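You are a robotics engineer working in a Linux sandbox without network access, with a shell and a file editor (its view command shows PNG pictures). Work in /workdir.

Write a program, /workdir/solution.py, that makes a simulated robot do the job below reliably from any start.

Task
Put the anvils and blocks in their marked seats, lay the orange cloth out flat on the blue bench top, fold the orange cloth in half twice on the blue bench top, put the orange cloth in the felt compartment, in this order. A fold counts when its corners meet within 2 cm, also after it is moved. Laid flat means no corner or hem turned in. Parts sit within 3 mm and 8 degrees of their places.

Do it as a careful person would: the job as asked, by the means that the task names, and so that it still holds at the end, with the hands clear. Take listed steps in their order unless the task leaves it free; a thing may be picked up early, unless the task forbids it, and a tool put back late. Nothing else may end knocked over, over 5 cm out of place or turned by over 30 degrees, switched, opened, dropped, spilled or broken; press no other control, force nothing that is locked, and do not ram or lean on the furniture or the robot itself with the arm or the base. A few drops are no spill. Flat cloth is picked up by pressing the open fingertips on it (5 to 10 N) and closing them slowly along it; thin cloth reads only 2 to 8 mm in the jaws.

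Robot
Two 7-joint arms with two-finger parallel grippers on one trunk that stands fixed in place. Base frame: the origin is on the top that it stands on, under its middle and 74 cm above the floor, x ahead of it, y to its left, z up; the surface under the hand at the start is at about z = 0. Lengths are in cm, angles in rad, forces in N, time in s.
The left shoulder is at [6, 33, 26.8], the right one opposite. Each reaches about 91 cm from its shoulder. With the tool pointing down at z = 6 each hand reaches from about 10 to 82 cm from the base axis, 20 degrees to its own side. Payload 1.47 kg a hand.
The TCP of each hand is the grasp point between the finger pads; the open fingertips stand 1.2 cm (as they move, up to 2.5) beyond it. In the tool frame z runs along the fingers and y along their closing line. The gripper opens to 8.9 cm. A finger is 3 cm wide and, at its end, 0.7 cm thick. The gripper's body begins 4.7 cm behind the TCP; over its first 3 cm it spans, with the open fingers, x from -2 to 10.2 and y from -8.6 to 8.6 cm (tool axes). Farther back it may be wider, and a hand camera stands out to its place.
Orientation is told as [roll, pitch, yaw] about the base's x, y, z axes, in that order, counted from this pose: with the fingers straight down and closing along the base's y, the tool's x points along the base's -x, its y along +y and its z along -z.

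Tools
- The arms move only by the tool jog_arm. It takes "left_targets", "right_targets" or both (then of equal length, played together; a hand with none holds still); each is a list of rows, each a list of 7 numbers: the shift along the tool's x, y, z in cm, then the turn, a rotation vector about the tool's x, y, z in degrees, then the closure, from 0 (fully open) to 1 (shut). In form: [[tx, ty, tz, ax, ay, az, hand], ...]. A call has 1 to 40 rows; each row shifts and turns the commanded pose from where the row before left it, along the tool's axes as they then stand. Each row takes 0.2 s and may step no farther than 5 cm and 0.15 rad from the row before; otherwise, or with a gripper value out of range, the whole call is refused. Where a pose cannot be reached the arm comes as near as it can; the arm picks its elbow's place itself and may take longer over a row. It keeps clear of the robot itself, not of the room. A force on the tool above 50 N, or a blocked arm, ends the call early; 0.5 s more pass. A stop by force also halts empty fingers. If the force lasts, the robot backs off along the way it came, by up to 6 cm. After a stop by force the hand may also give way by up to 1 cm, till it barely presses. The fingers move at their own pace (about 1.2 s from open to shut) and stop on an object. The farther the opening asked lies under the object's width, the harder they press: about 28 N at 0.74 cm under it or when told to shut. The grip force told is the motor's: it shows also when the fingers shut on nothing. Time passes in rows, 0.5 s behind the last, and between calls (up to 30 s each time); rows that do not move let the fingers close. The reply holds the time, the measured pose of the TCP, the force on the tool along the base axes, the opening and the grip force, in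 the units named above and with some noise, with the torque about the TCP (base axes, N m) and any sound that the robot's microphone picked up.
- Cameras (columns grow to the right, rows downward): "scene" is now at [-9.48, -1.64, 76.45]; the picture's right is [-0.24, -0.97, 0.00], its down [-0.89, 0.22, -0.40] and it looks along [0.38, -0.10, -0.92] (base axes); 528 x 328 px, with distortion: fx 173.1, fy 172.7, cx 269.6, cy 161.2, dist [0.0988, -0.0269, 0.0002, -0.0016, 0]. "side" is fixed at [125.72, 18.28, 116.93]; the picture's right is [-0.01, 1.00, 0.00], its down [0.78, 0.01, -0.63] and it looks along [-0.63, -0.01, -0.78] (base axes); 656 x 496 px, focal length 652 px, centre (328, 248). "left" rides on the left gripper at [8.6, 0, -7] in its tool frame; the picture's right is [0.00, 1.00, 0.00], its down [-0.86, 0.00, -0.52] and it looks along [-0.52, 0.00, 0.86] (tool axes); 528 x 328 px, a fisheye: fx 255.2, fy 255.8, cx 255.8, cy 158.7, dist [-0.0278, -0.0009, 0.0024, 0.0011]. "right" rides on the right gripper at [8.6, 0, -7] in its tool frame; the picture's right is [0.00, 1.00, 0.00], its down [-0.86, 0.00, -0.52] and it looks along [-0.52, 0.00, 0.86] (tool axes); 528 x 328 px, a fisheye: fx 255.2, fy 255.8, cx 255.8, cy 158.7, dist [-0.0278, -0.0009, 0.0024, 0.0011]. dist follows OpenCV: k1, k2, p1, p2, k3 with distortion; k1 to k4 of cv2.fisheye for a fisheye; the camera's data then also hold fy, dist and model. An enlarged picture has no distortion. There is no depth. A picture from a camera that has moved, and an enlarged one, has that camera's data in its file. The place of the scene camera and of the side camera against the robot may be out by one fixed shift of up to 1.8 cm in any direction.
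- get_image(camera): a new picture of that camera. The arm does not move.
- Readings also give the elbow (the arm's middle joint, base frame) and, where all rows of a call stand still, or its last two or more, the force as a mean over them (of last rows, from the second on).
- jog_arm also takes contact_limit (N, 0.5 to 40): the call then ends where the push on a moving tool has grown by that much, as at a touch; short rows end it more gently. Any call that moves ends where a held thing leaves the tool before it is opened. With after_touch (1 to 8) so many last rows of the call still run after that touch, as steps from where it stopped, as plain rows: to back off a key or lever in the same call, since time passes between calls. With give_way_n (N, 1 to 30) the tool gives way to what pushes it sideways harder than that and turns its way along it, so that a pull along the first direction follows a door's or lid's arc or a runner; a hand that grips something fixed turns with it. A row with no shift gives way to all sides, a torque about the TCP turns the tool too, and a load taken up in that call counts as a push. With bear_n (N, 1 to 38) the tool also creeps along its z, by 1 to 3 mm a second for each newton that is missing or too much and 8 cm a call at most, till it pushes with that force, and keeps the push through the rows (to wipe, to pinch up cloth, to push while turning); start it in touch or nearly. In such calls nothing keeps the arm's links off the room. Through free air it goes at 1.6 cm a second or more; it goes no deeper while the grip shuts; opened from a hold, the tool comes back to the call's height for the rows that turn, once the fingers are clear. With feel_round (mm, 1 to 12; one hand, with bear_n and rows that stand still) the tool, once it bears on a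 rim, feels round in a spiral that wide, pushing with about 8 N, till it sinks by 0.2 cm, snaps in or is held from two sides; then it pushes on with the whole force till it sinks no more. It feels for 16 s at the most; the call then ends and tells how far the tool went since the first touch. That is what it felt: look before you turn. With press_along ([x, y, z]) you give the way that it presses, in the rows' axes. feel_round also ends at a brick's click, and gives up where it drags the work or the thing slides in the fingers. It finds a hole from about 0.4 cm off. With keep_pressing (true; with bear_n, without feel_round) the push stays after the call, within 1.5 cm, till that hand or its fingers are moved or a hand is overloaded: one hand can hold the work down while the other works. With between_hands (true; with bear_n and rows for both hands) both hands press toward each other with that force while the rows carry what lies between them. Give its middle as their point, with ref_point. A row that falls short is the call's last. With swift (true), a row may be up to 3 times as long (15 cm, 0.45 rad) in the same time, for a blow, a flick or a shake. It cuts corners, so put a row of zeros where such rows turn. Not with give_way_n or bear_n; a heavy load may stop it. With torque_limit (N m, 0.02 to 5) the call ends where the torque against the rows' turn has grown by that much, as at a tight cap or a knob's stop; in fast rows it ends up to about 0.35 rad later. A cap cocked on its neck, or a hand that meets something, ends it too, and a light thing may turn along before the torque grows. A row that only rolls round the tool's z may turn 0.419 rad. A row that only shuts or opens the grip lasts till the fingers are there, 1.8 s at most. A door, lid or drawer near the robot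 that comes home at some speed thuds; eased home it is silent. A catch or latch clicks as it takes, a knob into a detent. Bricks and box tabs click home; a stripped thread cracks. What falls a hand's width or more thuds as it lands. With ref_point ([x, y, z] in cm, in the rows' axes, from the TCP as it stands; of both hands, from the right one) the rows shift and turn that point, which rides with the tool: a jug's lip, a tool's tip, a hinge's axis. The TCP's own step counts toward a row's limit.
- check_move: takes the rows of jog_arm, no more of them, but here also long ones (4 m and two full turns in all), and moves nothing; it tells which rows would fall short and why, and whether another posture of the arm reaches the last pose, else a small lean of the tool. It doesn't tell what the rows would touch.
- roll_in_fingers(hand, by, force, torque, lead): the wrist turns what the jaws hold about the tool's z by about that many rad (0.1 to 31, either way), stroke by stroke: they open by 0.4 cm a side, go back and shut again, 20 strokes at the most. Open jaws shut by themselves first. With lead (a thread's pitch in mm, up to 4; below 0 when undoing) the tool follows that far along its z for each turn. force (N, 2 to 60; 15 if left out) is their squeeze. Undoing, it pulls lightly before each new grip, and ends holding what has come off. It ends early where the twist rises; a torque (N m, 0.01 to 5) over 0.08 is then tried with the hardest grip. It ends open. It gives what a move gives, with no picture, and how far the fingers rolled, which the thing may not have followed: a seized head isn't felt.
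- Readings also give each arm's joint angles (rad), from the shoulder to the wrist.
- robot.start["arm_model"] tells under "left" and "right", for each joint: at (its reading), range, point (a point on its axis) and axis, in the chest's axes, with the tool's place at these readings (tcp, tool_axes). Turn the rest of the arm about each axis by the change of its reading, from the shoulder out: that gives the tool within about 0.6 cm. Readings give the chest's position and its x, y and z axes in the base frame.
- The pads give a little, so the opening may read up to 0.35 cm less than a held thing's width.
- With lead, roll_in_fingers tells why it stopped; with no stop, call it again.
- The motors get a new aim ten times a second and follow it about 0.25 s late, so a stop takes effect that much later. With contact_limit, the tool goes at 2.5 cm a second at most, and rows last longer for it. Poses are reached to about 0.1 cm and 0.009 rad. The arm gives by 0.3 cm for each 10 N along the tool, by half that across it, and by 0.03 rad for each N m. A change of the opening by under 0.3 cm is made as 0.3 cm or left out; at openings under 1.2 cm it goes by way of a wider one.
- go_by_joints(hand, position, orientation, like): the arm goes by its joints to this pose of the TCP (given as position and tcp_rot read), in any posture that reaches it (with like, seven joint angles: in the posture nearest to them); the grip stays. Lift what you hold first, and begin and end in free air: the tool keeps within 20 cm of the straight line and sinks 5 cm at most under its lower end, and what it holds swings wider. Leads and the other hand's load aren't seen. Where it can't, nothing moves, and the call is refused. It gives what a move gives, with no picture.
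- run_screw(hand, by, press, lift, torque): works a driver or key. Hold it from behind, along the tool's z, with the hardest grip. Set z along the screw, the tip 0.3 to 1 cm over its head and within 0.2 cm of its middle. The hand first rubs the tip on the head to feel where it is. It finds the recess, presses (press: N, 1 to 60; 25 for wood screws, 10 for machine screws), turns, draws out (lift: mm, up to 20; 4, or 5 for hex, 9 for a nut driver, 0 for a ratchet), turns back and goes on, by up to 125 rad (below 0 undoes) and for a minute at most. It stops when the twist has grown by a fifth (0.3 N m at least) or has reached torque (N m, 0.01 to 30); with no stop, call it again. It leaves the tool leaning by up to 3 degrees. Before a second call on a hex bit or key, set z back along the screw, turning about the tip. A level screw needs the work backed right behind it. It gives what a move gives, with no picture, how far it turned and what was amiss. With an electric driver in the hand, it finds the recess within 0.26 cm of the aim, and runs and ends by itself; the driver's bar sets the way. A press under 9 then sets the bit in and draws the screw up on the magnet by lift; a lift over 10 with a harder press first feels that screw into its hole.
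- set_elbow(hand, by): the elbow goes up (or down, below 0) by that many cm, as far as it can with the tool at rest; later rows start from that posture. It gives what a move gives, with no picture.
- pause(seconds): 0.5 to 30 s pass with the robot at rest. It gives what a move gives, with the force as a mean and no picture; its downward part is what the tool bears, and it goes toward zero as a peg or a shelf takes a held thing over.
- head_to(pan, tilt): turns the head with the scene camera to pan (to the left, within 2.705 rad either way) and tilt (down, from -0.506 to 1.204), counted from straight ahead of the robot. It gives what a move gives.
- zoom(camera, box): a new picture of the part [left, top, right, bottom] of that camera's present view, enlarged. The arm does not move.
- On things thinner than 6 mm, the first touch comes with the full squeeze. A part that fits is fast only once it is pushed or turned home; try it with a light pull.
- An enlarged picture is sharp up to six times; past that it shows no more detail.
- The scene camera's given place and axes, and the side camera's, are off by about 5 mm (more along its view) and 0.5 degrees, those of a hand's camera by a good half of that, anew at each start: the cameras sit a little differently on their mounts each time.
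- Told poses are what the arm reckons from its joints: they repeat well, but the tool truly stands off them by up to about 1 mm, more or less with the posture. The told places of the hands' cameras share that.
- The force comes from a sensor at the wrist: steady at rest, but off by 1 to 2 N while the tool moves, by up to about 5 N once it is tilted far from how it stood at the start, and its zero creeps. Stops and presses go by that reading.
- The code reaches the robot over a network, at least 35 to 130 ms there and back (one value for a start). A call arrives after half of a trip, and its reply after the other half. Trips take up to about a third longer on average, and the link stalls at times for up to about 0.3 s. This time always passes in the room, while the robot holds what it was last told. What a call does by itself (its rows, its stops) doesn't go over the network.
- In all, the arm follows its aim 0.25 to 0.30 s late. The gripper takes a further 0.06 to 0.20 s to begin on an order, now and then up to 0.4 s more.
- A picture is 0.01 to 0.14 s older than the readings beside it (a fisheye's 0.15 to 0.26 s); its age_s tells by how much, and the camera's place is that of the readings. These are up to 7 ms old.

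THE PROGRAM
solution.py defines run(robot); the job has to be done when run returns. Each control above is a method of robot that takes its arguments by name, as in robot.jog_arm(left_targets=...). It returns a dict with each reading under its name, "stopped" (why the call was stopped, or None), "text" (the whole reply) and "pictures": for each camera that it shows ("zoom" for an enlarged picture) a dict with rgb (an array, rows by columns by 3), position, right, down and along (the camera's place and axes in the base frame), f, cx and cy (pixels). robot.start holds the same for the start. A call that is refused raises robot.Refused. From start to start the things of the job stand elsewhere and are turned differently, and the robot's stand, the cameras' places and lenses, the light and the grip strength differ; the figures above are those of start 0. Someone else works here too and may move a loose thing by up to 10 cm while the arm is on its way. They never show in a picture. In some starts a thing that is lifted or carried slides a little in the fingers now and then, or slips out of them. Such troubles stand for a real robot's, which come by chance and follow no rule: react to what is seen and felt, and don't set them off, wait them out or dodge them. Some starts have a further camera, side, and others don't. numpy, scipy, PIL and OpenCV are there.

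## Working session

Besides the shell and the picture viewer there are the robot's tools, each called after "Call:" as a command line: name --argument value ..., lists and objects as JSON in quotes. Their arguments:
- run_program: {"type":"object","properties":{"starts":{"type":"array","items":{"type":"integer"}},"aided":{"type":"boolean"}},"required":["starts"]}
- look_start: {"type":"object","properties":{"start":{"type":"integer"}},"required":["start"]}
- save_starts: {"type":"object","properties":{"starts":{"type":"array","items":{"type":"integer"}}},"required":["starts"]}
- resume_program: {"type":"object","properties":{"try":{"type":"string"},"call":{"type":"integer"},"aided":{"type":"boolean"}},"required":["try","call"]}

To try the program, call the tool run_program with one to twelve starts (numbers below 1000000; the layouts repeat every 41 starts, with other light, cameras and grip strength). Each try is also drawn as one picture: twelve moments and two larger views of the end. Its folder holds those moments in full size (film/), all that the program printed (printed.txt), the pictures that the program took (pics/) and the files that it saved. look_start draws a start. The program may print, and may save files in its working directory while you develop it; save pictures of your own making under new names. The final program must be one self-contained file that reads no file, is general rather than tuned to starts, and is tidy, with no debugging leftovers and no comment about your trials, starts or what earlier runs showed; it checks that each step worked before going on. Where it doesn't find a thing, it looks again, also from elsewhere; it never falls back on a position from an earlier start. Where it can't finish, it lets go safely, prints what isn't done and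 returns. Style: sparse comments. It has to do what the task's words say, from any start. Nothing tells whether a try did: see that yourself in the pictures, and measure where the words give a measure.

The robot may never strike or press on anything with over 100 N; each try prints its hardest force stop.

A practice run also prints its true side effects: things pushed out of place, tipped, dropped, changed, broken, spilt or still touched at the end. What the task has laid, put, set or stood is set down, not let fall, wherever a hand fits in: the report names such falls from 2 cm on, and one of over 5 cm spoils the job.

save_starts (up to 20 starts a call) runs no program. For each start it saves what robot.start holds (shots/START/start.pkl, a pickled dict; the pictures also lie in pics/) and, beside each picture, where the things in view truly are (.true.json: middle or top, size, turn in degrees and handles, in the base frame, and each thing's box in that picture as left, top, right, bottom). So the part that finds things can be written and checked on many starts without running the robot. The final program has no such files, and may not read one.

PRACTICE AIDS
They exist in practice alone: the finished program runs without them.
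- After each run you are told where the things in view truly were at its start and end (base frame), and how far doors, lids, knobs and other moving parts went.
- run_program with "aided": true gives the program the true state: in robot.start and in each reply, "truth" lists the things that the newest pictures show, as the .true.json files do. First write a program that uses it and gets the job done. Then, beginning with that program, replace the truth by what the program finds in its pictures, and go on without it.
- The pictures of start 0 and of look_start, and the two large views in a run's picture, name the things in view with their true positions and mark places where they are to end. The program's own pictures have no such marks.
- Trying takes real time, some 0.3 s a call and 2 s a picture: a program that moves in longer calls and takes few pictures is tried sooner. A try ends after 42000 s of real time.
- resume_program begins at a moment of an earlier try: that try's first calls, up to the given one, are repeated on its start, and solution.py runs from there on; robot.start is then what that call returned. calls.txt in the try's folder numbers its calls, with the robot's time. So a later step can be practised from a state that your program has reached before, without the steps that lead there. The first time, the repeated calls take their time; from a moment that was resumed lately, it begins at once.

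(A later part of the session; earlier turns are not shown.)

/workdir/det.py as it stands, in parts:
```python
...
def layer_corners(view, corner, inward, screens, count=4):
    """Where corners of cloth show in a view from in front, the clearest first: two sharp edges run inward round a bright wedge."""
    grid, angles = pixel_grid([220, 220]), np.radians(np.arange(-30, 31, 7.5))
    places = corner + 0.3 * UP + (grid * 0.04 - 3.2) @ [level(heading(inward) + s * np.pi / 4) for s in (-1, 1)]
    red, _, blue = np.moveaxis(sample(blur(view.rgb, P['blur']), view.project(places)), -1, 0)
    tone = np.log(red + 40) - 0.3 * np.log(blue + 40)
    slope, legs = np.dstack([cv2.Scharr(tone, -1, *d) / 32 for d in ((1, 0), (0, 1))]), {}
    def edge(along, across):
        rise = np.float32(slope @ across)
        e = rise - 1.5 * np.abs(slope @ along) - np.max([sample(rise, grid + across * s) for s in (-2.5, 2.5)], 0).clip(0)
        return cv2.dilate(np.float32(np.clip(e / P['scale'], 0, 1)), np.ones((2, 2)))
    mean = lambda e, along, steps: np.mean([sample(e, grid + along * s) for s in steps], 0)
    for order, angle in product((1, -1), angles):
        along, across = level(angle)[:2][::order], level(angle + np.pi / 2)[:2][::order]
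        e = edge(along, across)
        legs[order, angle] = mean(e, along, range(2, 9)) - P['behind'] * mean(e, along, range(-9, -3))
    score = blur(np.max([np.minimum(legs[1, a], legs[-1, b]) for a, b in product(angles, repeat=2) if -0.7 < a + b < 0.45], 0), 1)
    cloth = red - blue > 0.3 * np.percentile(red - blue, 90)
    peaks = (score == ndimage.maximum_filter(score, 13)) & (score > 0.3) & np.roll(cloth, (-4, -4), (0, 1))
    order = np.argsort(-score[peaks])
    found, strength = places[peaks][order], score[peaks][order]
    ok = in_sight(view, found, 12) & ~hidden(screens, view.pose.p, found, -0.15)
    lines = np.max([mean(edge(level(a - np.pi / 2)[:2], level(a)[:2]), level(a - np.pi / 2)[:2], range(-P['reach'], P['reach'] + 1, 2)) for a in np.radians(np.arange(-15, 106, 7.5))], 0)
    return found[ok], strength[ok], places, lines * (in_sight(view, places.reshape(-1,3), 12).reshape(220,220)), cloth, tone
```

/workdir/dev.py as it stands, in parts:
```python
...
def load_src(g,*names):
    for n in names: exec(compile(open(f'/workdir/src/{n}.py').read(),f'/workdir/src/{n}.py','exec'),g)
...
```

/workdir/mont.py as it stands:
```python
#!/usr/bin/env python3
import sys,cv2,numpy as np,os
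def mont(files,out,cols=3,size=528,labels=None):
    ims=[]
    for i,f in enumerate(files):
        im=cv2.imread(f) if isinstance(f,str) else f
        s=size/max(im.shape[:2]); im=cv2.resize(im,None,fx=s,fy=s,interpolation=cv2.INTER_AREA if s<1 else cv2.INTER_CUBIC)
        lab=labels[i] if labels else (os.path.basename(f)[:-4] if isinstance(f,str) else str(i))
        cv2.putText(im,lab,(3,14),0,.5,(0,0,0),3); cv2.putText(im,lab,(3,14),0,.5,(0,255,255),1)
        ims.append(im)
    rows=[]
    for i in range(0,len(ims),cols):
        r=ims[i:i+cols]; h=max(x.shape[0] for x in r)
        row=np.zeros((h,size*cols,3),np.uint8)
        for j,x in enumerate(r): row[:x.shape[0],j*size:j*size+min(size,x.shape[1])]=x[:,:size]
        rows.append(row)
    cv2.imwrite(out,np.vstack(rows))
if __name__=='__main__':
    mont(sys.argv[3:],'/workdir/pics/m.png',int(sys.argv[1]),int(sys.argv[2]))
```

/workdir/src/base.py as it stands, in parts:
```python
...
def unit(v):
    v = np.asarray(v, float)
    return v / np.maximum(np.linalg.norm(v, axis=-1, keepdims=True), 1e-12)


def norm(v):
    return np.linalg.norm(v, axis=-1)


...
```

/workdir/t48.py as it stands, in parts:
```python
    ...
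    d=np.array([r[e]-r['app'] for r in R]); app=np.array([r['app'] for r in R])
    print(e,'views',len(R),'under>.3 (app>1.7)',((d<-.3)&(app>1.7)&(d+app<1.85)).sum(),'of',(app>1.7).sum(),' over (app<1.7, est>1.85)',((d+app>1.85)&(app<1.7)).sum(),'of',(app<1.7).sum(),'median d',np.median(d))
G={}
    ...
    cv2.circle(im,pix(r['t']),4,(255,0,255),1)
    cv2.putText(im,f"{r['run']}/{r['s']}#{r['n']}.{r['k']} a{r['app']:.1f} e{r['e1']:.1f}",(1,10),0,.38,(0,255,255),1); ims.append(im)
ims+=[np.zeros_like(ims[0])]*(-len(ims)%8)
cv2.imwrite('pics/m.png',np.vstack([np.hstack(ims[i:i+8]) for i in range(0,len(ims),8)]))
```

```bash
cd /workdir; cat > t49.py <<'EOF'
from dev import *
load_src(globals(),"base","shapes","vision")
cv2.setNumThreads(2)
R=pickle.load(open('det.pkl','rb'))
Q=dict(th=.55,top=4.0,med=11,show=0,count=4,wide=50,start=165,lam=7,sig=2.2,gam=.3,near=.7,out=.2,lim=1.85,all=0,disc=0)
for a in sys.argv[1:]: k,v=a.split('='); Q[k]=eval(v)
def spread(points,eye,at):
    if not len(points): return 9
    rays=unit(points-eye)*norm(at-eye); return norm(rays[:,None]-rays).max()
K=[[cv2.getGaborKernel((41,41),Q['sig'],a,Q['lam'],Q['gam'],psi) for psi in (0,np.pi/2)] for a in np.radians(np.arange(-15,106,7.5))]
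def energy(r):
    tone=np.log(np.float32(r['rgb'])+40); out=[]
    for pair in K:
        e=sum(cv2.filter2D(tone,-1,k-k.mean())**2 for k in pair)
        out.append((e/np.percentile(e[r['cloth']],40,0)).mean(-1))
    return np.sqrt(np.max(out,0))
def tip(r):
    s,k=np.meshgrid(np.arange(-Q['wide'],Q['wide']+1),np.arange(Q['start'],30,-1),indexing='ij')
    x,y=k+s//2+s%2,k-s//2
    r['E']=energy(r)
    stop=(r['E'][y,x]>Q['top'])|~r['cloth'][y,x]
    first=ndimage.median_filter(np.where(stop.any(1),stop.argmax(1),0),Q['med'])
    if Q['disc']: first=ndimage.grey_opening(first,structure=-np.abs(np.arange(-Q['disc'],Q['disc']+1))*1.0).astype(int).clip(0)
    i=ndimage.uniform_filter1d(first.astype(float),9).argmax()
    return r['places'][y[i,first[i]],x[i,first[i]]]-r['inward']*Q['out'],(x[np.arange(len(first)),first],y[np.arange(len(first)),first])
for r in R:
    T=r['T']; mid=r['corner']; app=spread(T,r['eye'],mid)
    ok=(r['strength']>Q['th'])&((r['found']-mid)@r['inward']>-3)
    C=r['found'][ok][:Q['count']]; t,line=tip(r)
    allc=C if len(C) and norm(C-t).min()<Q['near'] else np.vstack([C,t])
    r.update(app=app,err=norm(T[:,None]-T).max(),e0=spread(C,r['eye'],mid),e1=spread(allc,r['eye'],mid),C=C,t=t,line=line)
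L=Q['lim']
for e in ('e0','e1'):
    d=np.array([r[e]-r['app'] for r in R]); app=np.array([r['app'] for r in R])
    print(e,'views',len(R),'under>.3 (app>1.7)',((d<-.3)&(app>1.7)&(d+app<L)).sum(),'of',(app>1.7).sum(),' over (app<1.7)',((d+app>L)&(app<1.7)).sum(),'of',(app<1.7).sum(),'median d',np.median(d))
G={}
for r in R: G.setdefault((r['run'],r['s'],r['n']),[]).append(r)
for key,g in sorted(G.items(),key=lambda kg:kg[1][0]['err']):
    if len(g)>1 and Q['show']: print(key,g[0]['stage'],'%.2f'%g[0]['err'],np.array([r['app'] for r in g]).round(1),np.array([r['e1'] for r in g]).round(1))
bad=[r for r in R if (r['e1']>L and r['app']<1.7) or (r['app']>1.7 and r['e1']<min(L,r['app']-.3))]
ims=[]
for r in sorted(bad,key=lambda r:r['app'])[:32]:
    im=r['rgb'][...,::-1].copy(); P0=r['places'][0,0]; A=np.array([r['places'][0,1]-P0,r['places'][1,0]-P0]); pix=lambda p:tuple(np.clip(np.round(A@(p-P0)/.0016),-99,999).astype(int).tolist())
    im[r['E']>Q['top']]//=2
    im[r['line'][1],r['line'][0]]=(255,255,0)
    for p in r['T']: cv2.circle(im,pix(r['eye']+(p-r['eye'])*(P0[2]-r['eye'][2])/(p[2]-r['eye'][2])),2,(255,255,255),-1)
    for p in r['C']: cv2.circle(im,pix(p),5,(0,255,0),1)
    cv2.circle(im,pix(r['t']),4,(255,0,255),1)
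    cv2.putText(im,f"{r['run']}/{r['s']}#{r['n']}.{r['k']} a{r['app']:.1f} e{r['e1']:.1f}",(1,10),0,.38,(0,255,255),1); ims.append(im)
ims+=[np.zeros_like(ims[0])]*(-len(ims)%8)
cv2.imwrite('pics/m.png',np.vstack([np.hstack(ims[i:i+8]) for i in range(0,len(ims),8)]))
EOF
time python t49.py top=5
```

```text
e0 views 199 under>.3 (app>1.7) 26 of 90  over (app<1.7) 7 of 109 median d -0.02851720158625337
e1 views 199 under>.3 (app>1.7) 15 of 90  over (app<1.7) 12 of 109 median d 0.02864636921027608
real	1m29.623s
user	1m29.292s
sys	0m0.298s
```

View /workdir/pics/m.png

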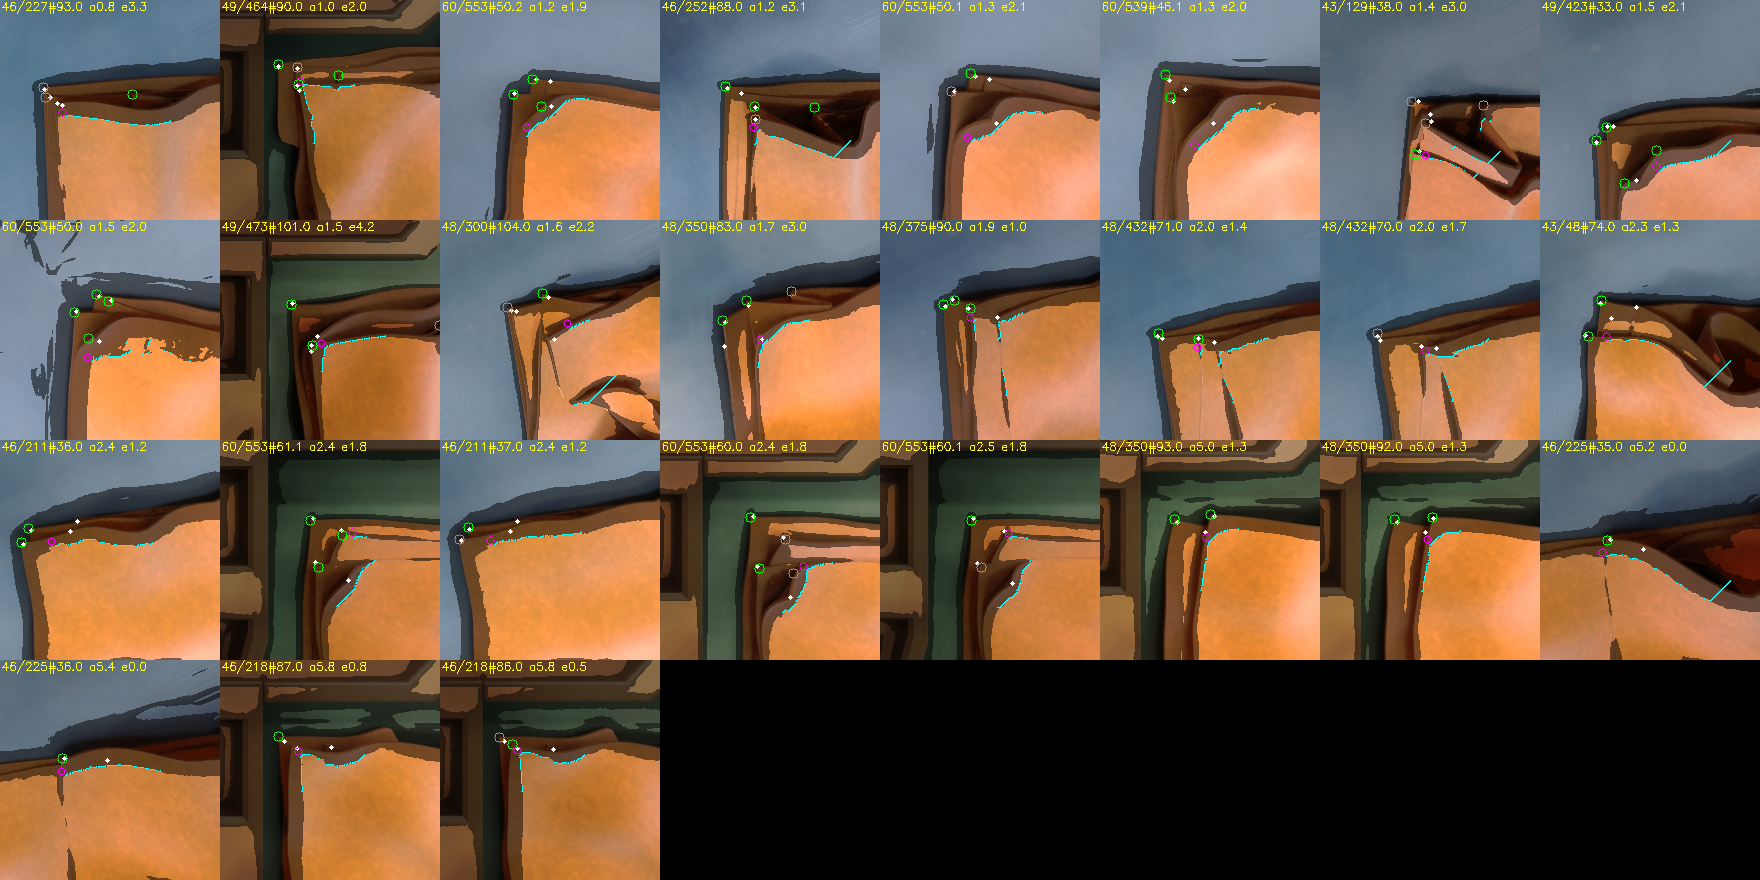

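```bash
cd /workdir; ls; wc -l src/*.py; cat build.sh; cat det.py
```

```text
__pycache__
a.txt
args.txt
b.txt
build.sh
bx.sh
cal.pkl
callat.py
crop.py
det.pkl
det.py
dev.py
ed.py
exps.py
f0.py
f1.py
f2.py
f3.py
f4.py
fronts.pkl
helds.py
looks.py
mock.py
mock4.py
mock5.py
mont.py
moved.py
pics
pin.py
queue.txt
runs
seq.py
shots
solution.py
src
start0
t1.py
t10.py
t11.py
t12.py
t13.py
t14.py
t15.py
t16.py
t17.py
t17b.py
t18.py
t19.py
t2.py
t20.py
t21.py
t22.py
t23.py
t24.py
t24b.py
t25.py
t26.py
t27.py
t28.py
t29.py
t3.py
t30.py
t31.py
t32.py
t33.py
t34.py
t35.py
t36.py
t37.py
t38.py
t39.py
t4.py
t40.py
t41.py
t42.py
t43.py
t44.py
t45.py
t46.py
t47.py
t48.py
t49.py
t5.py
t6.py
t7.py
t8.py
t9.py
tab.py
tops.py
truths.py
    43 src/_x.py
   312 src/base.py
   410 src/cloth.py
   102 src/devhooks.py
    44 src/exp1.py
    26 src/exp10.py
    30 src/exp11.py
   137 src/exp12.py
    21 src/exp2.py
    17 src/exp3.py
   132 src/exp4.py
    59 src/exp5.py
    50 src/exp6.py
    23 src/exp7.py
    49 src/exp8.py
    15 src/exp9.py
   366 src/fold.py
    13 src/known.py
    33 src/main.py
   346 src/parts.py
    26 src/run_all.py
    34 src/run_cloth.py
    10 src/run_parts.py
    46 src/run_res.py
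   168 src/shapes.py
   171 src/spread.py
   272 src/survey.py
   189 src/vision.py
  3144 total
#!/bin/bash
# usage: build.sh main-file [more modules]
cd /workdir/src
m=$1
C="cloth.py spread.py fold.py"
cat base.py shapes.py vision.py survey.py parts.py $C main.py devhooks.py $m.py > ../solution.py
python -m pyflakes ../solution.py 2>/dev/null || python -m py_compile ../solution.py
P=dict(blur=0.9,scale=0.025,th=0.55,top=0.7,med=11,reach=10,behind=0.3,tblur=0)
def layer_corners(view, corner, inward, screens, count=4):
    """Where corners of cloth show in a view from in front, the clearest first: two sharp edges run inward round a bright wedge."""
    grid, angles = pixel_grid([220, 220]), np.radians(np.arange(-30, 31, 7.5))
    places = corner + 0.3 * UP + (grid * 0.04 - 3.2) @ [level(heading(inward) + s * np.pi / 4) for s in (-1, 1)]
    red, _, blue = np.moveaxis(sample(blur(view.rgb, P['blur']), view.project(places)), -1, 0)
    tone = np.log(red + 40) - 0.3 * np.log(blue + 40)
    slope, legs = np.dstack([cv2.Scharr(tone, -1, *d) / 32 for d in ((1, 0), (0, 1))]), {}
    def edge(along, across):
        rise = np.float32(slope @ across)
        e = rise - 1.5 * np.abs(slope @ along) - np.max([sample(rise, grid + across * s) for s in (-2.5, 2.5)], 0).clip(0)
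        return cv2.dilate(np.float32(np.clip(e / P['scale'], 0, 1)), np.ones((2, 2)))
    mean = lambda e, along, steps: np.mean([sample(e, grid + along * s) for s in steps], 0)
    for order, angle in product((1, -1), angles):
        along, across = level(angle)[:2][::order], level(angle + np.pi / 2)[:2][::order]
        e = edge(along, across)
        legs[order, angle] = mean(e, along, range(2, 9)) - P['behind'] * mean(e, along, range(-9, -3))
    score = blur(np.max([np.minimum(legs[1, a], legs[-1, b]) for a, b in product(angles, repeat=2) if -0.7 < a + b < 0.45], 0), 1)
    cloth = red - blue > 0.3 * np.percentile(red - blue, 90)
    peaks = (score == ndimage.maximum_filter(score, 13)) & (score > 0.3) & np.roll(cloth, (-4, -4), (0, 1))
    order = np.argsort(-score[peaks])
    found, strength = places[peaks][order], score[peaks][order]
    ok = in_sight(view, found, 12) & ~hidden(screens, view.pose.p, found, -0.15)
    lines = np.max([mean(edge(level(a - np.pi / 2)[:2], level(a)[:2]), level(a - np.pi / 2)[:2], range(-P['reach'], P['reach'] + 1, 2)) for a in np.radians(np.arange(-15, 106, 7.5))], 0)
    return found[ok], strength[ok], places, lines * (in_sight(view, places.reshape(-1,3), 12).reshape(220,220)), cloth, tone
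```

```bash
cd /workdir; cat src/fold.py
```

```text
OVERHANG, BITE, CARRY_PITCH = 2.6, 2.0, 0.65
TRAIN = 24.1
# The lower pad lifts a drooping hem along its arc, or it would fold it under: way outward, height and opening.
SCOOP = [(0.5, -2.2, 4.6), (1.0, -1.6, 4.0), (1.25, -0.9, 3.4), (1.35, -0.3, 2.8), (1.35, 0.1, 2.4),
         *[(1.35, 0.2, width) for width in (2.4, 1.6, 0.8, 0, 0, 0)]]


def layer_corners(view, corner, inward, screens):
    """Where corners of cloth show in a view from in front, the clearest first: two sharp edges run inward round a bright wedge."""
    grid, angles = pixel_grid([220, 220]), np.radians(np.arange(-30, 31, 7.5))
    places = corner + 0.3 * UP + (grid * 0.04 - 3.2) @ [level(heading(inward) + s * np.pi / 4) for s in (-1, 1)]
    red, _, blue = np.moveaxis(sample(blur(view.rgb, 0.9), view.project(places)), -1, 0)
    tone = np.log(red + 40) - 0.3 * np.log(blue + 40)
    slope, legs = np.dstack([cv2.Scharr(tone, -1, *d) / 32 for d in ((1, 0), (0, 1))]), {}
    for order, angle in product((1, -1), angles):
        along, across = level(angle)[:2][::order], level(angle + np.pi / 2)[:2][::order]
        rise = np.float32(slope @ across)
        edge = rise - 1.5 * np.abs(slope @ along) - np.max([sample(rise, grid + across * s) for s in (-2.5, 2.5)], 0).clip(0)
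        edge = cv2.dilate(np.float32(np.clip(edge / 0.025, 0, 1)), np.ones((2, 2)))
        ahead, behind = (np.mean([sample(edge, grid + along * s) for s in steps], 0) for steps in (range(2, 9), range(-9, -3)))
        legs[order, angle] = ahead - 0.3 * behind
    score = blur(np.max([np.minimum(legs[1, a], legs[-1, b]) for a, b in product(angles, repeat=2) if -0.7 < a + b < 0.45], 0), 1)
    on_cloth = np.roll(red - blue, (-4, -4), (0, 1)) > 0.3 * np.percentile(red - blue, 90)
    peaks = (score == ndimage.maximum_filter(score, 13)) & (score > 0.55) & on_cloth
    found = places[peaks][np.argsort(-score[peaks])]
    return found[in_sight(view, found, 12) & ~hidden(screens, view.pose.p, found, -0.15)]


def clasp_pose(tips, outward, pitch, width=0.0):
    """The right hand pitched over to take a hem between its jaws; tips is the end of the lower pad."""
    axes = tool_axes(heading(outward) - np.pi / 2, -outward * pitch)
    return tips_at(tips + axes[:, 1] * np.sign(axes[2, 1]) * width / 2, axes, width)


class Flip(Hold):
    """The end of the once folded cloth: the left hand pinches it beside the spine, the right clasps its open corner.

    The last entry of a station tells how far that end is turned over.
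    """

    TURNED = 9.4

    def __init__(self, rig, corner, inset, gape, dip):
        super().__init__(rig, {"left": (corner([inset, BITE, 0]), corner.R[:, 0])}, [1], gape)
        self.hands, self.inset, self.dip, self.station[4] = list(HANDS), inset, dip, 0

    def widen(self, by):
        super().widen(by)
        self.inset -= by

    def tools(self, station):
        tips, along, roll = station[:3], level(station[3]), np.pi * station[4] / self.TURNED
        lean = lean_to_reach(self.rig.shoulder["left"], tips) - along * 0.45 * np.sin(roll)
        apart, slant = self.inset - BITE - 0.3 - 0.6 * np.sin(roll), np.pi / 4 - roll / 2
        return {"left": tips_at(tips, tool_axes(station[3] - np.pi / 2 - roll, lean)),
                "right": tips_at(tips - along * apart, tool_axes(station[3] + np.pi - slant, level(station[3] + slant) * CARRY_PITCH))}

    def over(self, far, way):
        """Stations by how far the fingers are short of the far corner's hem, their height and the share of the turn."""
        return [np.array([*far([self.inset - 0.6, -short, z]), heading(far.R[:, 0]), self.TURNED * share]) for short, z, share in way]


class Folding(Spreading):
    """Spreads the cloth, folds it twice and lays it on the felt.

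    For a fold the cloth is hung up by one end, its free half is laid down backward, and the held end is brought forward onto it.
    """

    def side_pinch(self, outline, side, offset):
        """A pinch across one side of the outline, offset along it from its middle."""
        outward, middle = outline.facing(*side), outline.at(side).mean(0)
        axes = np.array([np.cross(UP, outward), outward])
        hem = np.polyfit(*axes @ (outline.stretch(*side)[10:-10] - middle).T, 1)
        return middle + [offset, np.polyval(hem, offset) - GAPE - ON_HEM] @ axes, outward

    def turning_point(self, hold, hem, outward):
        return hold.at(hem - outward * (TRAIN - hold.depth), 12, outward)

    def first_holds(self, outline):
        outward, hem = -self.across, self.place(-1, -5)
        side = max(outline.sides, key=lambda side: outline.facing(*side) @ self.way(-80))
        half = min(outline.length(*side) + 0.4, CLOTH_SIDE) / 2 - FINGER_IN
        hold = Hold(self.rig, {h: self.side_pinch(outline, side, SIDE[h] * half) for h in HANDS}, (1, 1), GAPE)
        hold.neat, drop, turning_point = True, CLOTH_SIDE - hold.depth, self.turning_point(hold, hem, outward)
        yield self.over_brink(hold, outward, drop, [turning_point])
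        hold.descent = [hold.at(hem - outward * 9, 12, outward), turning_point]
        yield hold.hang(hold.at(hem + outward * 9, drop + 3.2, outward))

    def free_corner(self, hand, guess, outward, sideways, bluntest):
        """Where a corner of the cloth's free end lies, or None if it is cut off or its layers have come apart."""
        view, axes = self.rig.close_up(hand, guess, 7), np.array([outward, sideways])
        points = view.on_level(np.argwhere(cloth_mask(view, self.site))[::3, ::-1], 0.2)
        points = points[~hidden(self.obstacles + view.fingers, view.pose.p, points, 0.3)] - guess
        points = points[(np.abs(points) < 6).all(1)] @ axes.T
        if len(points) < 200:
            return None
        a, b = points.T
        aside = np.percentile(b[a > np.percentile(a, 99.9) - 3.5], 99.8)
        corner = np.array([np.percentile(a[b > aside - 3.5], 99.8), aside])
        cut = corner.sum() - np.percentile(a + b, 99.98)
        split = norm(points[(a + 0.4 * b).argmax()] - points[(0.4 * a + b).argmax()])
        debug("corner", dict(keep=1, view=view, case=self.site.case), hand, self.site.case.inv()(guess + corner @ axes), *corner, cut, split, cloth_truth(self))
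        return guess + corner @ axes if cut < bluntest and split < 2.0 and norm(corner) < 4 else None

    def free_end(self, hold, bluntest):
        """The left and the right corner that lie before the hands, or None if they are not lying straight."""
        outward, corners = level(hold.station[3]), []
        for h in HANDS:
            sideways = np.cross(UP, outward) * hold.side * SIDE[h]
            guess = at_height(hold.mouth(h, hold.station), 0) + outward * (TRAIN - hold.depth) + sideways * FINGER_IN
            corners.append(self.free_corner(h if h in hold.pinching else "left", guess, outward, sideways, bluntest))
            if corners[-1] is None:
                return None
        hem, axis = corners[0] - corners[1], unit(at_height(np.mean(corners, 0) - hold.station[:3], 0))
        debug("square", norm(hem) - hold.span - 2 * FINGER_IN, hem @ axis)
        return corners if abs(norm(hem) - hold.span - 2 * FINGER_IN) < 2 and abs(hem @ axis) < 1.7 else None

    def lay_back(self, hold, bluntest):
        """Hang the cloth up and lay its free half down; gives that half's corners."""
        self.trail, self.held = None, []
        for way_up in (hold.rise, hold.rise[-2:], hold.rise[-2:]):
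            self.carry(hold, way_up)
            self.tighten(hold)
            self.carry(hold, hold.descent, 3, rest=3)
            corners = self.free_end(hold, bluntest)
            if corners:
                return corners
            debug("ACT", "re")
        self.follow(hold, glide([hold.station, hold.at(hold.station[:3] - 6 * level(hold.station[3]), 1.5)]))
        raise Trouble("the cloth's free end would not lie straight")

    def bring_over(self, hold, hem, outward, ground):
        """Carry the held end forward until it is at hem, and pin it there."""
        short = hold.depth - 1.3
        self.carry(hold, [hold.at(hem - outward * (short + by), z, outward) for by, z in ((6.5, 10.5), (1.5, 4.5), (0, 2.1))], 2.2)
        self.trail, self.last_seen, hold.ground = outward, hem - outward * CLOTH_SIDE / 4, ground
        self.land(hold)

    def corners_apart(self, stacks):
        """The hands that see corners which do not meet; a stack is its place, its number of corners, its diagonal and the views' headings."""
        rig, apart, views = self.rig, [], {h: [] for h in stacks}
        for sights in zip(*(stack[3] for stack in stacks.values())):
            goals = {h: camera_pose(stacks[h][0], 18, heading(self.way(sight)), slant) for h, (sight, slant) in zip(stacks, sights)}
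            rig.move({h: rig.route(h, goal, 8) for h, goal in goals.items()}, FULL_OPEN, step=4.8, swing=0.14, rest=2)
            for h, (place, _, diagonal, _) in stacks.items():
                views[h].append(rig.close_up(h, place + self.way(diagonal), 4.5))
        for h, (place, count, diagonal, _) in stacks.items():
            corners = layer_corners(views[h][0], place, self.way(diagonal), self.obstacles)[:count]
            spread = norm(corners[:, None] - corners).max() if len(corners) else np.inf
            debug("front", dict(keep=1, view=views[h][0], views=views[h], case=self.site.case, corner=place, inward=self.way(diagonal)), h, len(corners), "SPREAD", float(spread), fold_error(15 if max(s[1] for s in stacks.values()) > 2 else 31), cloth_truth(self))
            if spread > 1.93:
                apart.append(h)
        return apart

    def inspect(self, stacks):
        """Make sure that the corners meet, if need be after pressing them flat."""
        apart = self.corners_apart(stacks)
        if len(stacks) == 2 and apart:
            self.look_from_above(self.last_seen, 20)
        for hand in apart:
            place, count, diagonal, _ = stacks[hand]
            self.pat(hand, place + self.way(diagonal) + UP * count * LAYER, -self.way(diagonal), 2.5)
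            if len(apart) == 2:
                self.look_from_above(self.last_seen, 20)
        if apart and self.corners_apart(stacks):
            raise Trouble("the cloth's corners do not meet")

    def checked(self, outline, length, least=0.935):
        debug("FOLDED", fold_error(length))
        if not (outline.is_rectangle(length, CLOTH_SIDE / 2, 2.2) and least < outline.share * 2 * CLOTH_SIDE / length < 1.11):
            raise Trouble("the cloth's layers do not lie evenly")
        return outline

    def first_fold(self, hold):
        """Hang the cloth up by one hem, lay its free half down backward and bring the hem forward onto it."""
        debug("ACT", "f1")
        self.pinch(hold, 0.8)
        left, right = self.lay_back(hold, 1.4)
        line, hem = unit(left - right), (left + right) / 2
        self.bring_over(hold, hem + line * (0.05 + 0.4 * (hold.station[:3] - hem) @ line), np.cross(line, UP), 0)
        self.unpinch(hold, hold.gape + 0.2)
        self.inspect({"left": (left, 2, 135, [(135, 0.75), (105, 0.75)]), "right": (right, 2, 45, [(45, 0.75), (75, 0.75)])})
        return self.checked(self.look(20, 0.3), CLOTH_SIDE)

    def slide(self, spot, layers, facing, shift, spin=0.0, lift=True):
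        """Press the open fingertips on the folded cloth and move it over the bench as one piece."""
        rig = self.rig
        self.press_on(Hold(rig, {"left": (at_height(spot, (layers + 1) * LAYER / 2), facing)}, [-1], 7.0, sweep=0), 7.0)
        start, shares = rig.pose("left"), np.linspace(0, 1, int(max(norm(shift) / 1.5, abs(spin) / 0.13)) + 5)
        rig.move({"left": [Pose(start.p + at_height(shift * s, -0.15), turn(UP * spin * s) @ start.R) for s in shares]}, swing=0.149, rest=1)
        debug("slid", rig.force("left"))
        if lift:
            rig.stroke({"left": np.outer([0.5, 1.5, 4], UP)}, [7.0] * 3)

    def corner_of(self, outline, way):
        """The corner from which one side runs about along way and the other to the left of that, and the first side's length."""
        end, edge = (max(outline.sides, key=lambda side: outline.facing(*side) @ -w) for w in (way, np.cross(UP, way)))
        way = -unit(np.cross(outline.facing(*edge), UP) * outline.length(*edge) + outline.facing(*end) * outline.length(*end))
        corner = Pose(outline.at(end[1]), turn(UP * heading(way)))
        points = corner.inv()(outline.points)
        least = points[norm(points) < 3.5].min(0)
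        return Pose(corner(least), corner.R), points[points[:, 1] < 5, 0].max() - least[0]

    def line_up(self, outline, layers, way, press):
        """Slide the folded cloth until its open corner lies at the bench's edge; gives that corner and the cloth's width."""
        length, spot, facing = 2 * CLOTH_SIDE / layers, -9, self.way(8)
        for _ in range(4):
            corner, width = self.corner_of(outline, way)
            goal = Pose(self.place(spot, self.brink + 1.2), turn(UP * heading(facing)))
            spin = wrap(heading(facing) - heading(corner.R[:, 0]))
            if abs(spin) < 0.09 and norm(goal.p - corner.p) < 2.2:
                return corner, width
            self.slide(corner(press), layers, self.way(175 - np.degrees(max(spin, 0))), goal(press) - corner(press), spin)
            self.last_seen, way = (goal @ corner.inv())(outline.middle), level(heading(facing) - 0.3 * spin)
            outline = self.checked(self.look(8 + 0.4 * length), length)
            self.brink = self.find_brink(outline.view, spot)
        raise Trouble("the cloth would not slide to the bench's edge")

    def clasp(self, outline, layers, way, press):
        """Slide the open corner off the bench's edge into the right hand's waiting jaws, which take it along its diagonal."""
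        rig, length = self.rig, 2 * CLOTH_SIDE / layers
        for thinnest in (layers / 2 + 0.4, 1.4, 1.4):
            corner, width = self.line_up(outline, layers, way, press)
            inward, back, tips = corner.R[:, 1], -corner.R @ level(np.pi / 4), corner([OVERHANG, OVERHANG, 0])
            shift = inward * ((self.place(0, self.brink - 0.7) - tips - 1.55 * np.cross(back, UP)) @ self.across) / (inward @ self.across)
            debug("edge", self.brink, self.site.case.inv()(corner.p), np.degrees(heading(corner.R[:, 0]) - heading(self.along)), width, norm(shift))
            waiting = clasp_pose(tips + shift - 2.5 * UP, back, 1.3, 4.6)
            beside = waiting.shifted(-2.5 * self.across)
            if not (rig.move({"right": rig.route("right", beside.shifted(9 * UP), 14) + [beside.shifted(4.5 * UP)]}, 4.6, rest=1)
                    and rig.move({"right": [beside, waiting]}, step=0.5, contact_limit=12, rest=2)):
                raise Trouble("the right hand did not get to the bench's edge")
            debug("waiting", rig.force("right"), rig.state["right_joint angles"], rig.pose("right").p - waiting.p)
            fingers = inward if layers == 2 else self.way(170)
            self.slide(corner(press), layers, fingers, shift, lift=False)
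            debug("hand", dict(keep=1, view=rig.close_up("right", tips + shift, 5), case=self.site.case), cloth_truth(self))
            scoop = [clasp_pose(tips + shift + back * by + UP * z, back, 1.3, w).p - waiting.p for by, z, w in SCOOP]
            rig.stroke({"right": scoop}, [w for *_, w in SCOOP])
            debug("clasped", rig.width("right"), rig.force("right"))
            debug("hand", dict(keep=1, view=rig.close_up("right", tips + shift, 4), case=self.site.case), cloth_truth(self))
            if thinnest < rig.width("right") / LAYER < 2.3 * layers:
                return corner.shifted(shift), width
            rig.move({"right": waiting}, 4.6, rest=4)
            rig.stroke({"left": [*np.linspace(0, -shift, 7), *(np.outer([0.5, 1.5, 4], UP) - shift)]}, [7.0] * 10)
            outline, way = self.checked(self.look(8 + 0.4 * length), length), corner.R[:, 0]
        raise Trouble("the right hand did not catch the cloth's corner")

    def unclasp(self, outward):
        way = (0, 0.3), (0, 0.6), (0, 0.7), (0.5, 0.7), (1.5, 0.8), (2.5, 1.1), (3.3, 1.8), (3.8, 3), (3.9, 6)
        self.rig.stroke({"right": [outward * by + UP * z for by, z in way]}, [2.0] * len(way))

    def take_end(self, outline):
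        """Turn the strip to lie across the bench and take hold of its end; gives the hold and the far open corner."""
        rig = self.rig
        corner, width = self.clasp(outline, 2, self.across, [8.5, 14.5, 0])
        inward = corner.R @ level(np.pi / 4)
        rig.move({"right": clasp_pose(corner([BITE + 0.45, BITE + 0.45, 1.4]), -inward, CARRY_PITCH)})
        rig.stroke(dict.fromkeys(HANDS, np.outer(np.linspace(0, 10.5, 12), inward)), dict(left=[7.0] * 12, right=[0] * 12))
        rig.stroke({"left": np.outer([0.5, 1.5, 4], UP)}, [7.0] * 3)
        corner, along, forward = corner.shifted(10.5 * inward), corner.R[:, 0], corner.R[:, 1]
        debug("peek", self, corner([8, 15, 0]), self.site.case.inv()(corner.p))
        self.last_seen = corner([8, 15, 0])
        for inset, gape, dip in ((2.9, 3.3, 0.2), (3.2, 3.6, 0.25), (2.8, 3.1, 0.12), (4.4, 3.8, 0), (5.0, 4.1, 0)):
            above = Flip(rig, corner, width - inset, gape, dip).jaws("left", 7).shifted(9 * UP)
            rig.move({"left": rig.route("left", above, 9)}, 7, step=4.8, swing=0.14, rest=3)
            spine = self.free_corner("left", corner([width, 0, 0]), -forward, along, 2.2)
            corner = corner if spine is None else Pose(spine - width * along, corner.R)
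            hold = Flip(rig, corner, width - inset, gape, dip)
            try:
                self.pinch(hold, 0.9)
                debug("hand", dict(keep=1, view=rig.close_up("left", hold.station[:3], 5)))
                return hold, corner.shifted(CLOTH_SIDE * forward)
            except Trouble as trouble:
                print(trouble)
                debug("hand", dict(keep=1, view=rig.close_up("left", hold.station[:3], 5)))
        raise Trouble("the left hand did not catch the first fold")

    def stroke_out(self, hold):
        """While the right hand pins the turned end, the left lets go and strokes it flat toward the spine."""
        rig, along = self.rig, level(hold.station[3])
        tool, mouth = rig.pose("left"), at_height(hold.station[:3], 0)
        way = [(0, 1.0, 0), (0, 0.8, 1.2), (-0.2, 0.8, 2.2), (-0.4, 0.8, 3), (-0.5, 0.6, 3), (-0.5, 0.4, 3), (-0.5, 0.2, 3),
               *[(by, 0.2, 3) for by in (-0.5, *np.linspace(-0.5, 2.6, 8), 2.6)]]
        left = [tips_at(mouth + along * (by + w / 2) + UP * z, tool_axes(tool_yaw(tool.R)), w).p - tool.p for by, z, w in way]
        rig.stroke(dict(left=left, right=np.outer(np.minimum(np.arange(len(way)) / 5, 1), -0.88 * UP)),
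                   dict(left=[w for *_, w in way], right=[0] * len(way)))

    def second_fold(self, outline):
        """Turn one end over onto the other like a page, aiming anew at the far corner on the way."""
        debug("ACT", "f2")
        rig, (hold, far) = self.rig, self.take_end(outline)
        along, forward = far.R[:, 0], far.R[:, 1]
        for hand, way in (("left", [(29, 2.5, 0.06), (26.4, 6.5, 0.25), (21.2, 12, 0.4), (16, 13.5, 0.5)]),
                          ("right", [(10.5, 11, 0.66), (6.8, 8, 0.8)]), ("right", [(3.6, 5, 0.92)])):
            self.carry(hold, hold.over(far, way), 1.5, rest=2)
            seen = self.free_corner(hand, far([2 * (hand == "left"), 0, 0]), forward, -along, 2.2)
            far = far if seen is None else Pose(seen, far.R)
        self.carry(hold, hold.over(far, [(1.5, 3.4, 1), (1.15, 1.4, 1)]), 1.5, rest=2)
        debug("hand", dict(keep=1, view=rig.close_up("left", hold.station[:3], 7)))
        self.stroke_out(hold)
        debug("peek", self, far([8, -8, 0]), rig.force("left"), rig.force("right"))
        rig.stroke({"right": [0.3 * UP, 0.65 * UP]}, [0, 0])
        self.unclasp(unit(forward - along))
        debug("joints", rig.state["right_joint angles"], self.site.case.inv()(rig.state["right_elbow"]), rig.state["left_joint angles"])
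        rig.stroke({"left": np.outer([0.5, 2, 5], UP)}, [3] * 3)
        debug("peek", self, far([8, -8, 0]))
        self.last_seen = far([8, -8, 0])
        self.pat("right", far.p + self.way(-35) + 4 * LAYER * UP, -self.way(-35), 2.5)
        self.inspect({"right": (far.p, 4, -35, [(-15, 0.75), (-40, 0.95), (-65, 0.75), (-40, 0.4)])})
        return self.checked(self.look(14, 0.3), CLOTH_SIDE / 2)

    def dangles(self):
        """Whether a corner that the jaws have missed trails on the felt before the hanging packet."""
        spots = self.site.case(FELT + (pixel_grid([15, 15]) * 0.5 - [1, 4]) @ np.eye(2, 3))
        view = self.rig.close_up("left", self.site.case(FELT), 12)
        share = sample(np.float32(cloth_mask(view, self.site)), view.project(spots)).mean()
        debug("dangle", dict(keep=1, view=view, case=self.site.case), float(share), cloth_truth(self))
        return share > 0.06

    def stow(self, outline):
        """Take the packet by its four corners, so that they stay together, and lay it on the felt."""
        debug("ACT", "st")
        rig, felt, outward = self.rig, self.site.case(FELT), self.way(-45)
        frame, _ = self.clasp(outline, 4, -self.across, [7.9, 8.5, 0])
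        corner, back, drop = frame.p, -frame.R @ level(np.pi / 4), 18
        rig.stroke({"left": np.outer([0.5, 1.5, 4], UP)}, [7.0] * 3)
        rig.move({"left": rig.route("left", camera_pose(felt, 52, heading(self.way(205)), 0.85))})
        up = [clasp_pose(corner - back * by + UP * z, back, pitch) for by, z, pitch in ((5, 5, 1.0), (10, 14, 0.6))]
        up.append(clasp_pose(self.place(-9, -13) + UP * (drop + 9), self.way(255), 0.45))
        over = [clasp_pose(felt + outward * by + UP * (drop + z), outward, 0.45) for by, z in ((-4, 7), (-10, 4), (-10.5, 1.5))]
        down = [clasp_pose(felt + outward * by + UP * z, outward, pitch)
                for by, z, pitch in ((-6, drop - 1.6, 0.45), (2, 9, 0.5), (5.7, 4.6, 0.6), (7, 3, 0.6))]
        self.trail, missed = None, False
        for way, step, rest in ((up, 2.5, 0), (over, 2, 3), (down, 1.5, 1)):
            arrived = rig.move({"right": way}, step=step, rest=rest)
            self.last_seen = rig.pose("right").p
            debug("peek", self, rig.pose("right").p, rig.width("right"), rig.force("right"))
            if not (arrived and self.holds("right")):
                if self.holds("right") and self.last_seen[2] > 9:
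                    rig.move({"right": rig.route("right", clasp_pose(self.place(-8, -5) + 2 * UP, back, 0.45), self.last_seen[2])}, step=2.5)
                raise Trouble("the cloth did not get to the felt")
            missed |= way is over and self.dangles()
        way = *[(-0.8, 0.6)] * 4, (0.2, 0.6), (1.2, 0.8), (2.2, 1.4), (2.7, 2.6), (2.7, 4.6)
        rig.stroke({"right": [(outward * by + UP * z) * min(k + 1, 2) / 2 for k, (by, z) in enumerate(way)]}, [1] + [2] * 8)
        debug("peek", self, felt + 8 * outward)
        if missed:
            raise Trouble("one of the cloth's corners was not in the jaws")
        self.inspect({"right": (felt + 10.5 * outward, 4, 135, [(135, 0.75), (105, 0.65), (135, 0.35), (165, 0.7)])})
        self.last_seen = felt
        outline = self.checked(self.look(14, FELT[2] + 0.3), CLOTH_SIDE / 2, 0.9)
        debug("STOWED", np.abs(self.site.case.inv()(outline.points) - FELT).max(0), fold_error(15))
        if np.any(np.abs(self.site.case.inv()(outline.points) - FELT)[:, :2] > FELT_HALF + 0.3):
            raise Trouble("the cloth is not inside the felt compartment")

    def run(self):
        while True:
            self.steps_done = 0
            hold = self.spread(lambda outline: self.first_feasible(self.first_holds(outline)))
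            try:
                self.steps_done = 1
                packet = self.second_fold(self.first_fold(hold))
                self.steps_done = 2
                return self.stow(packet)
            except (Trouble, self.rig.robot.Refused) as trouble:
                self.recover(trouble)
```

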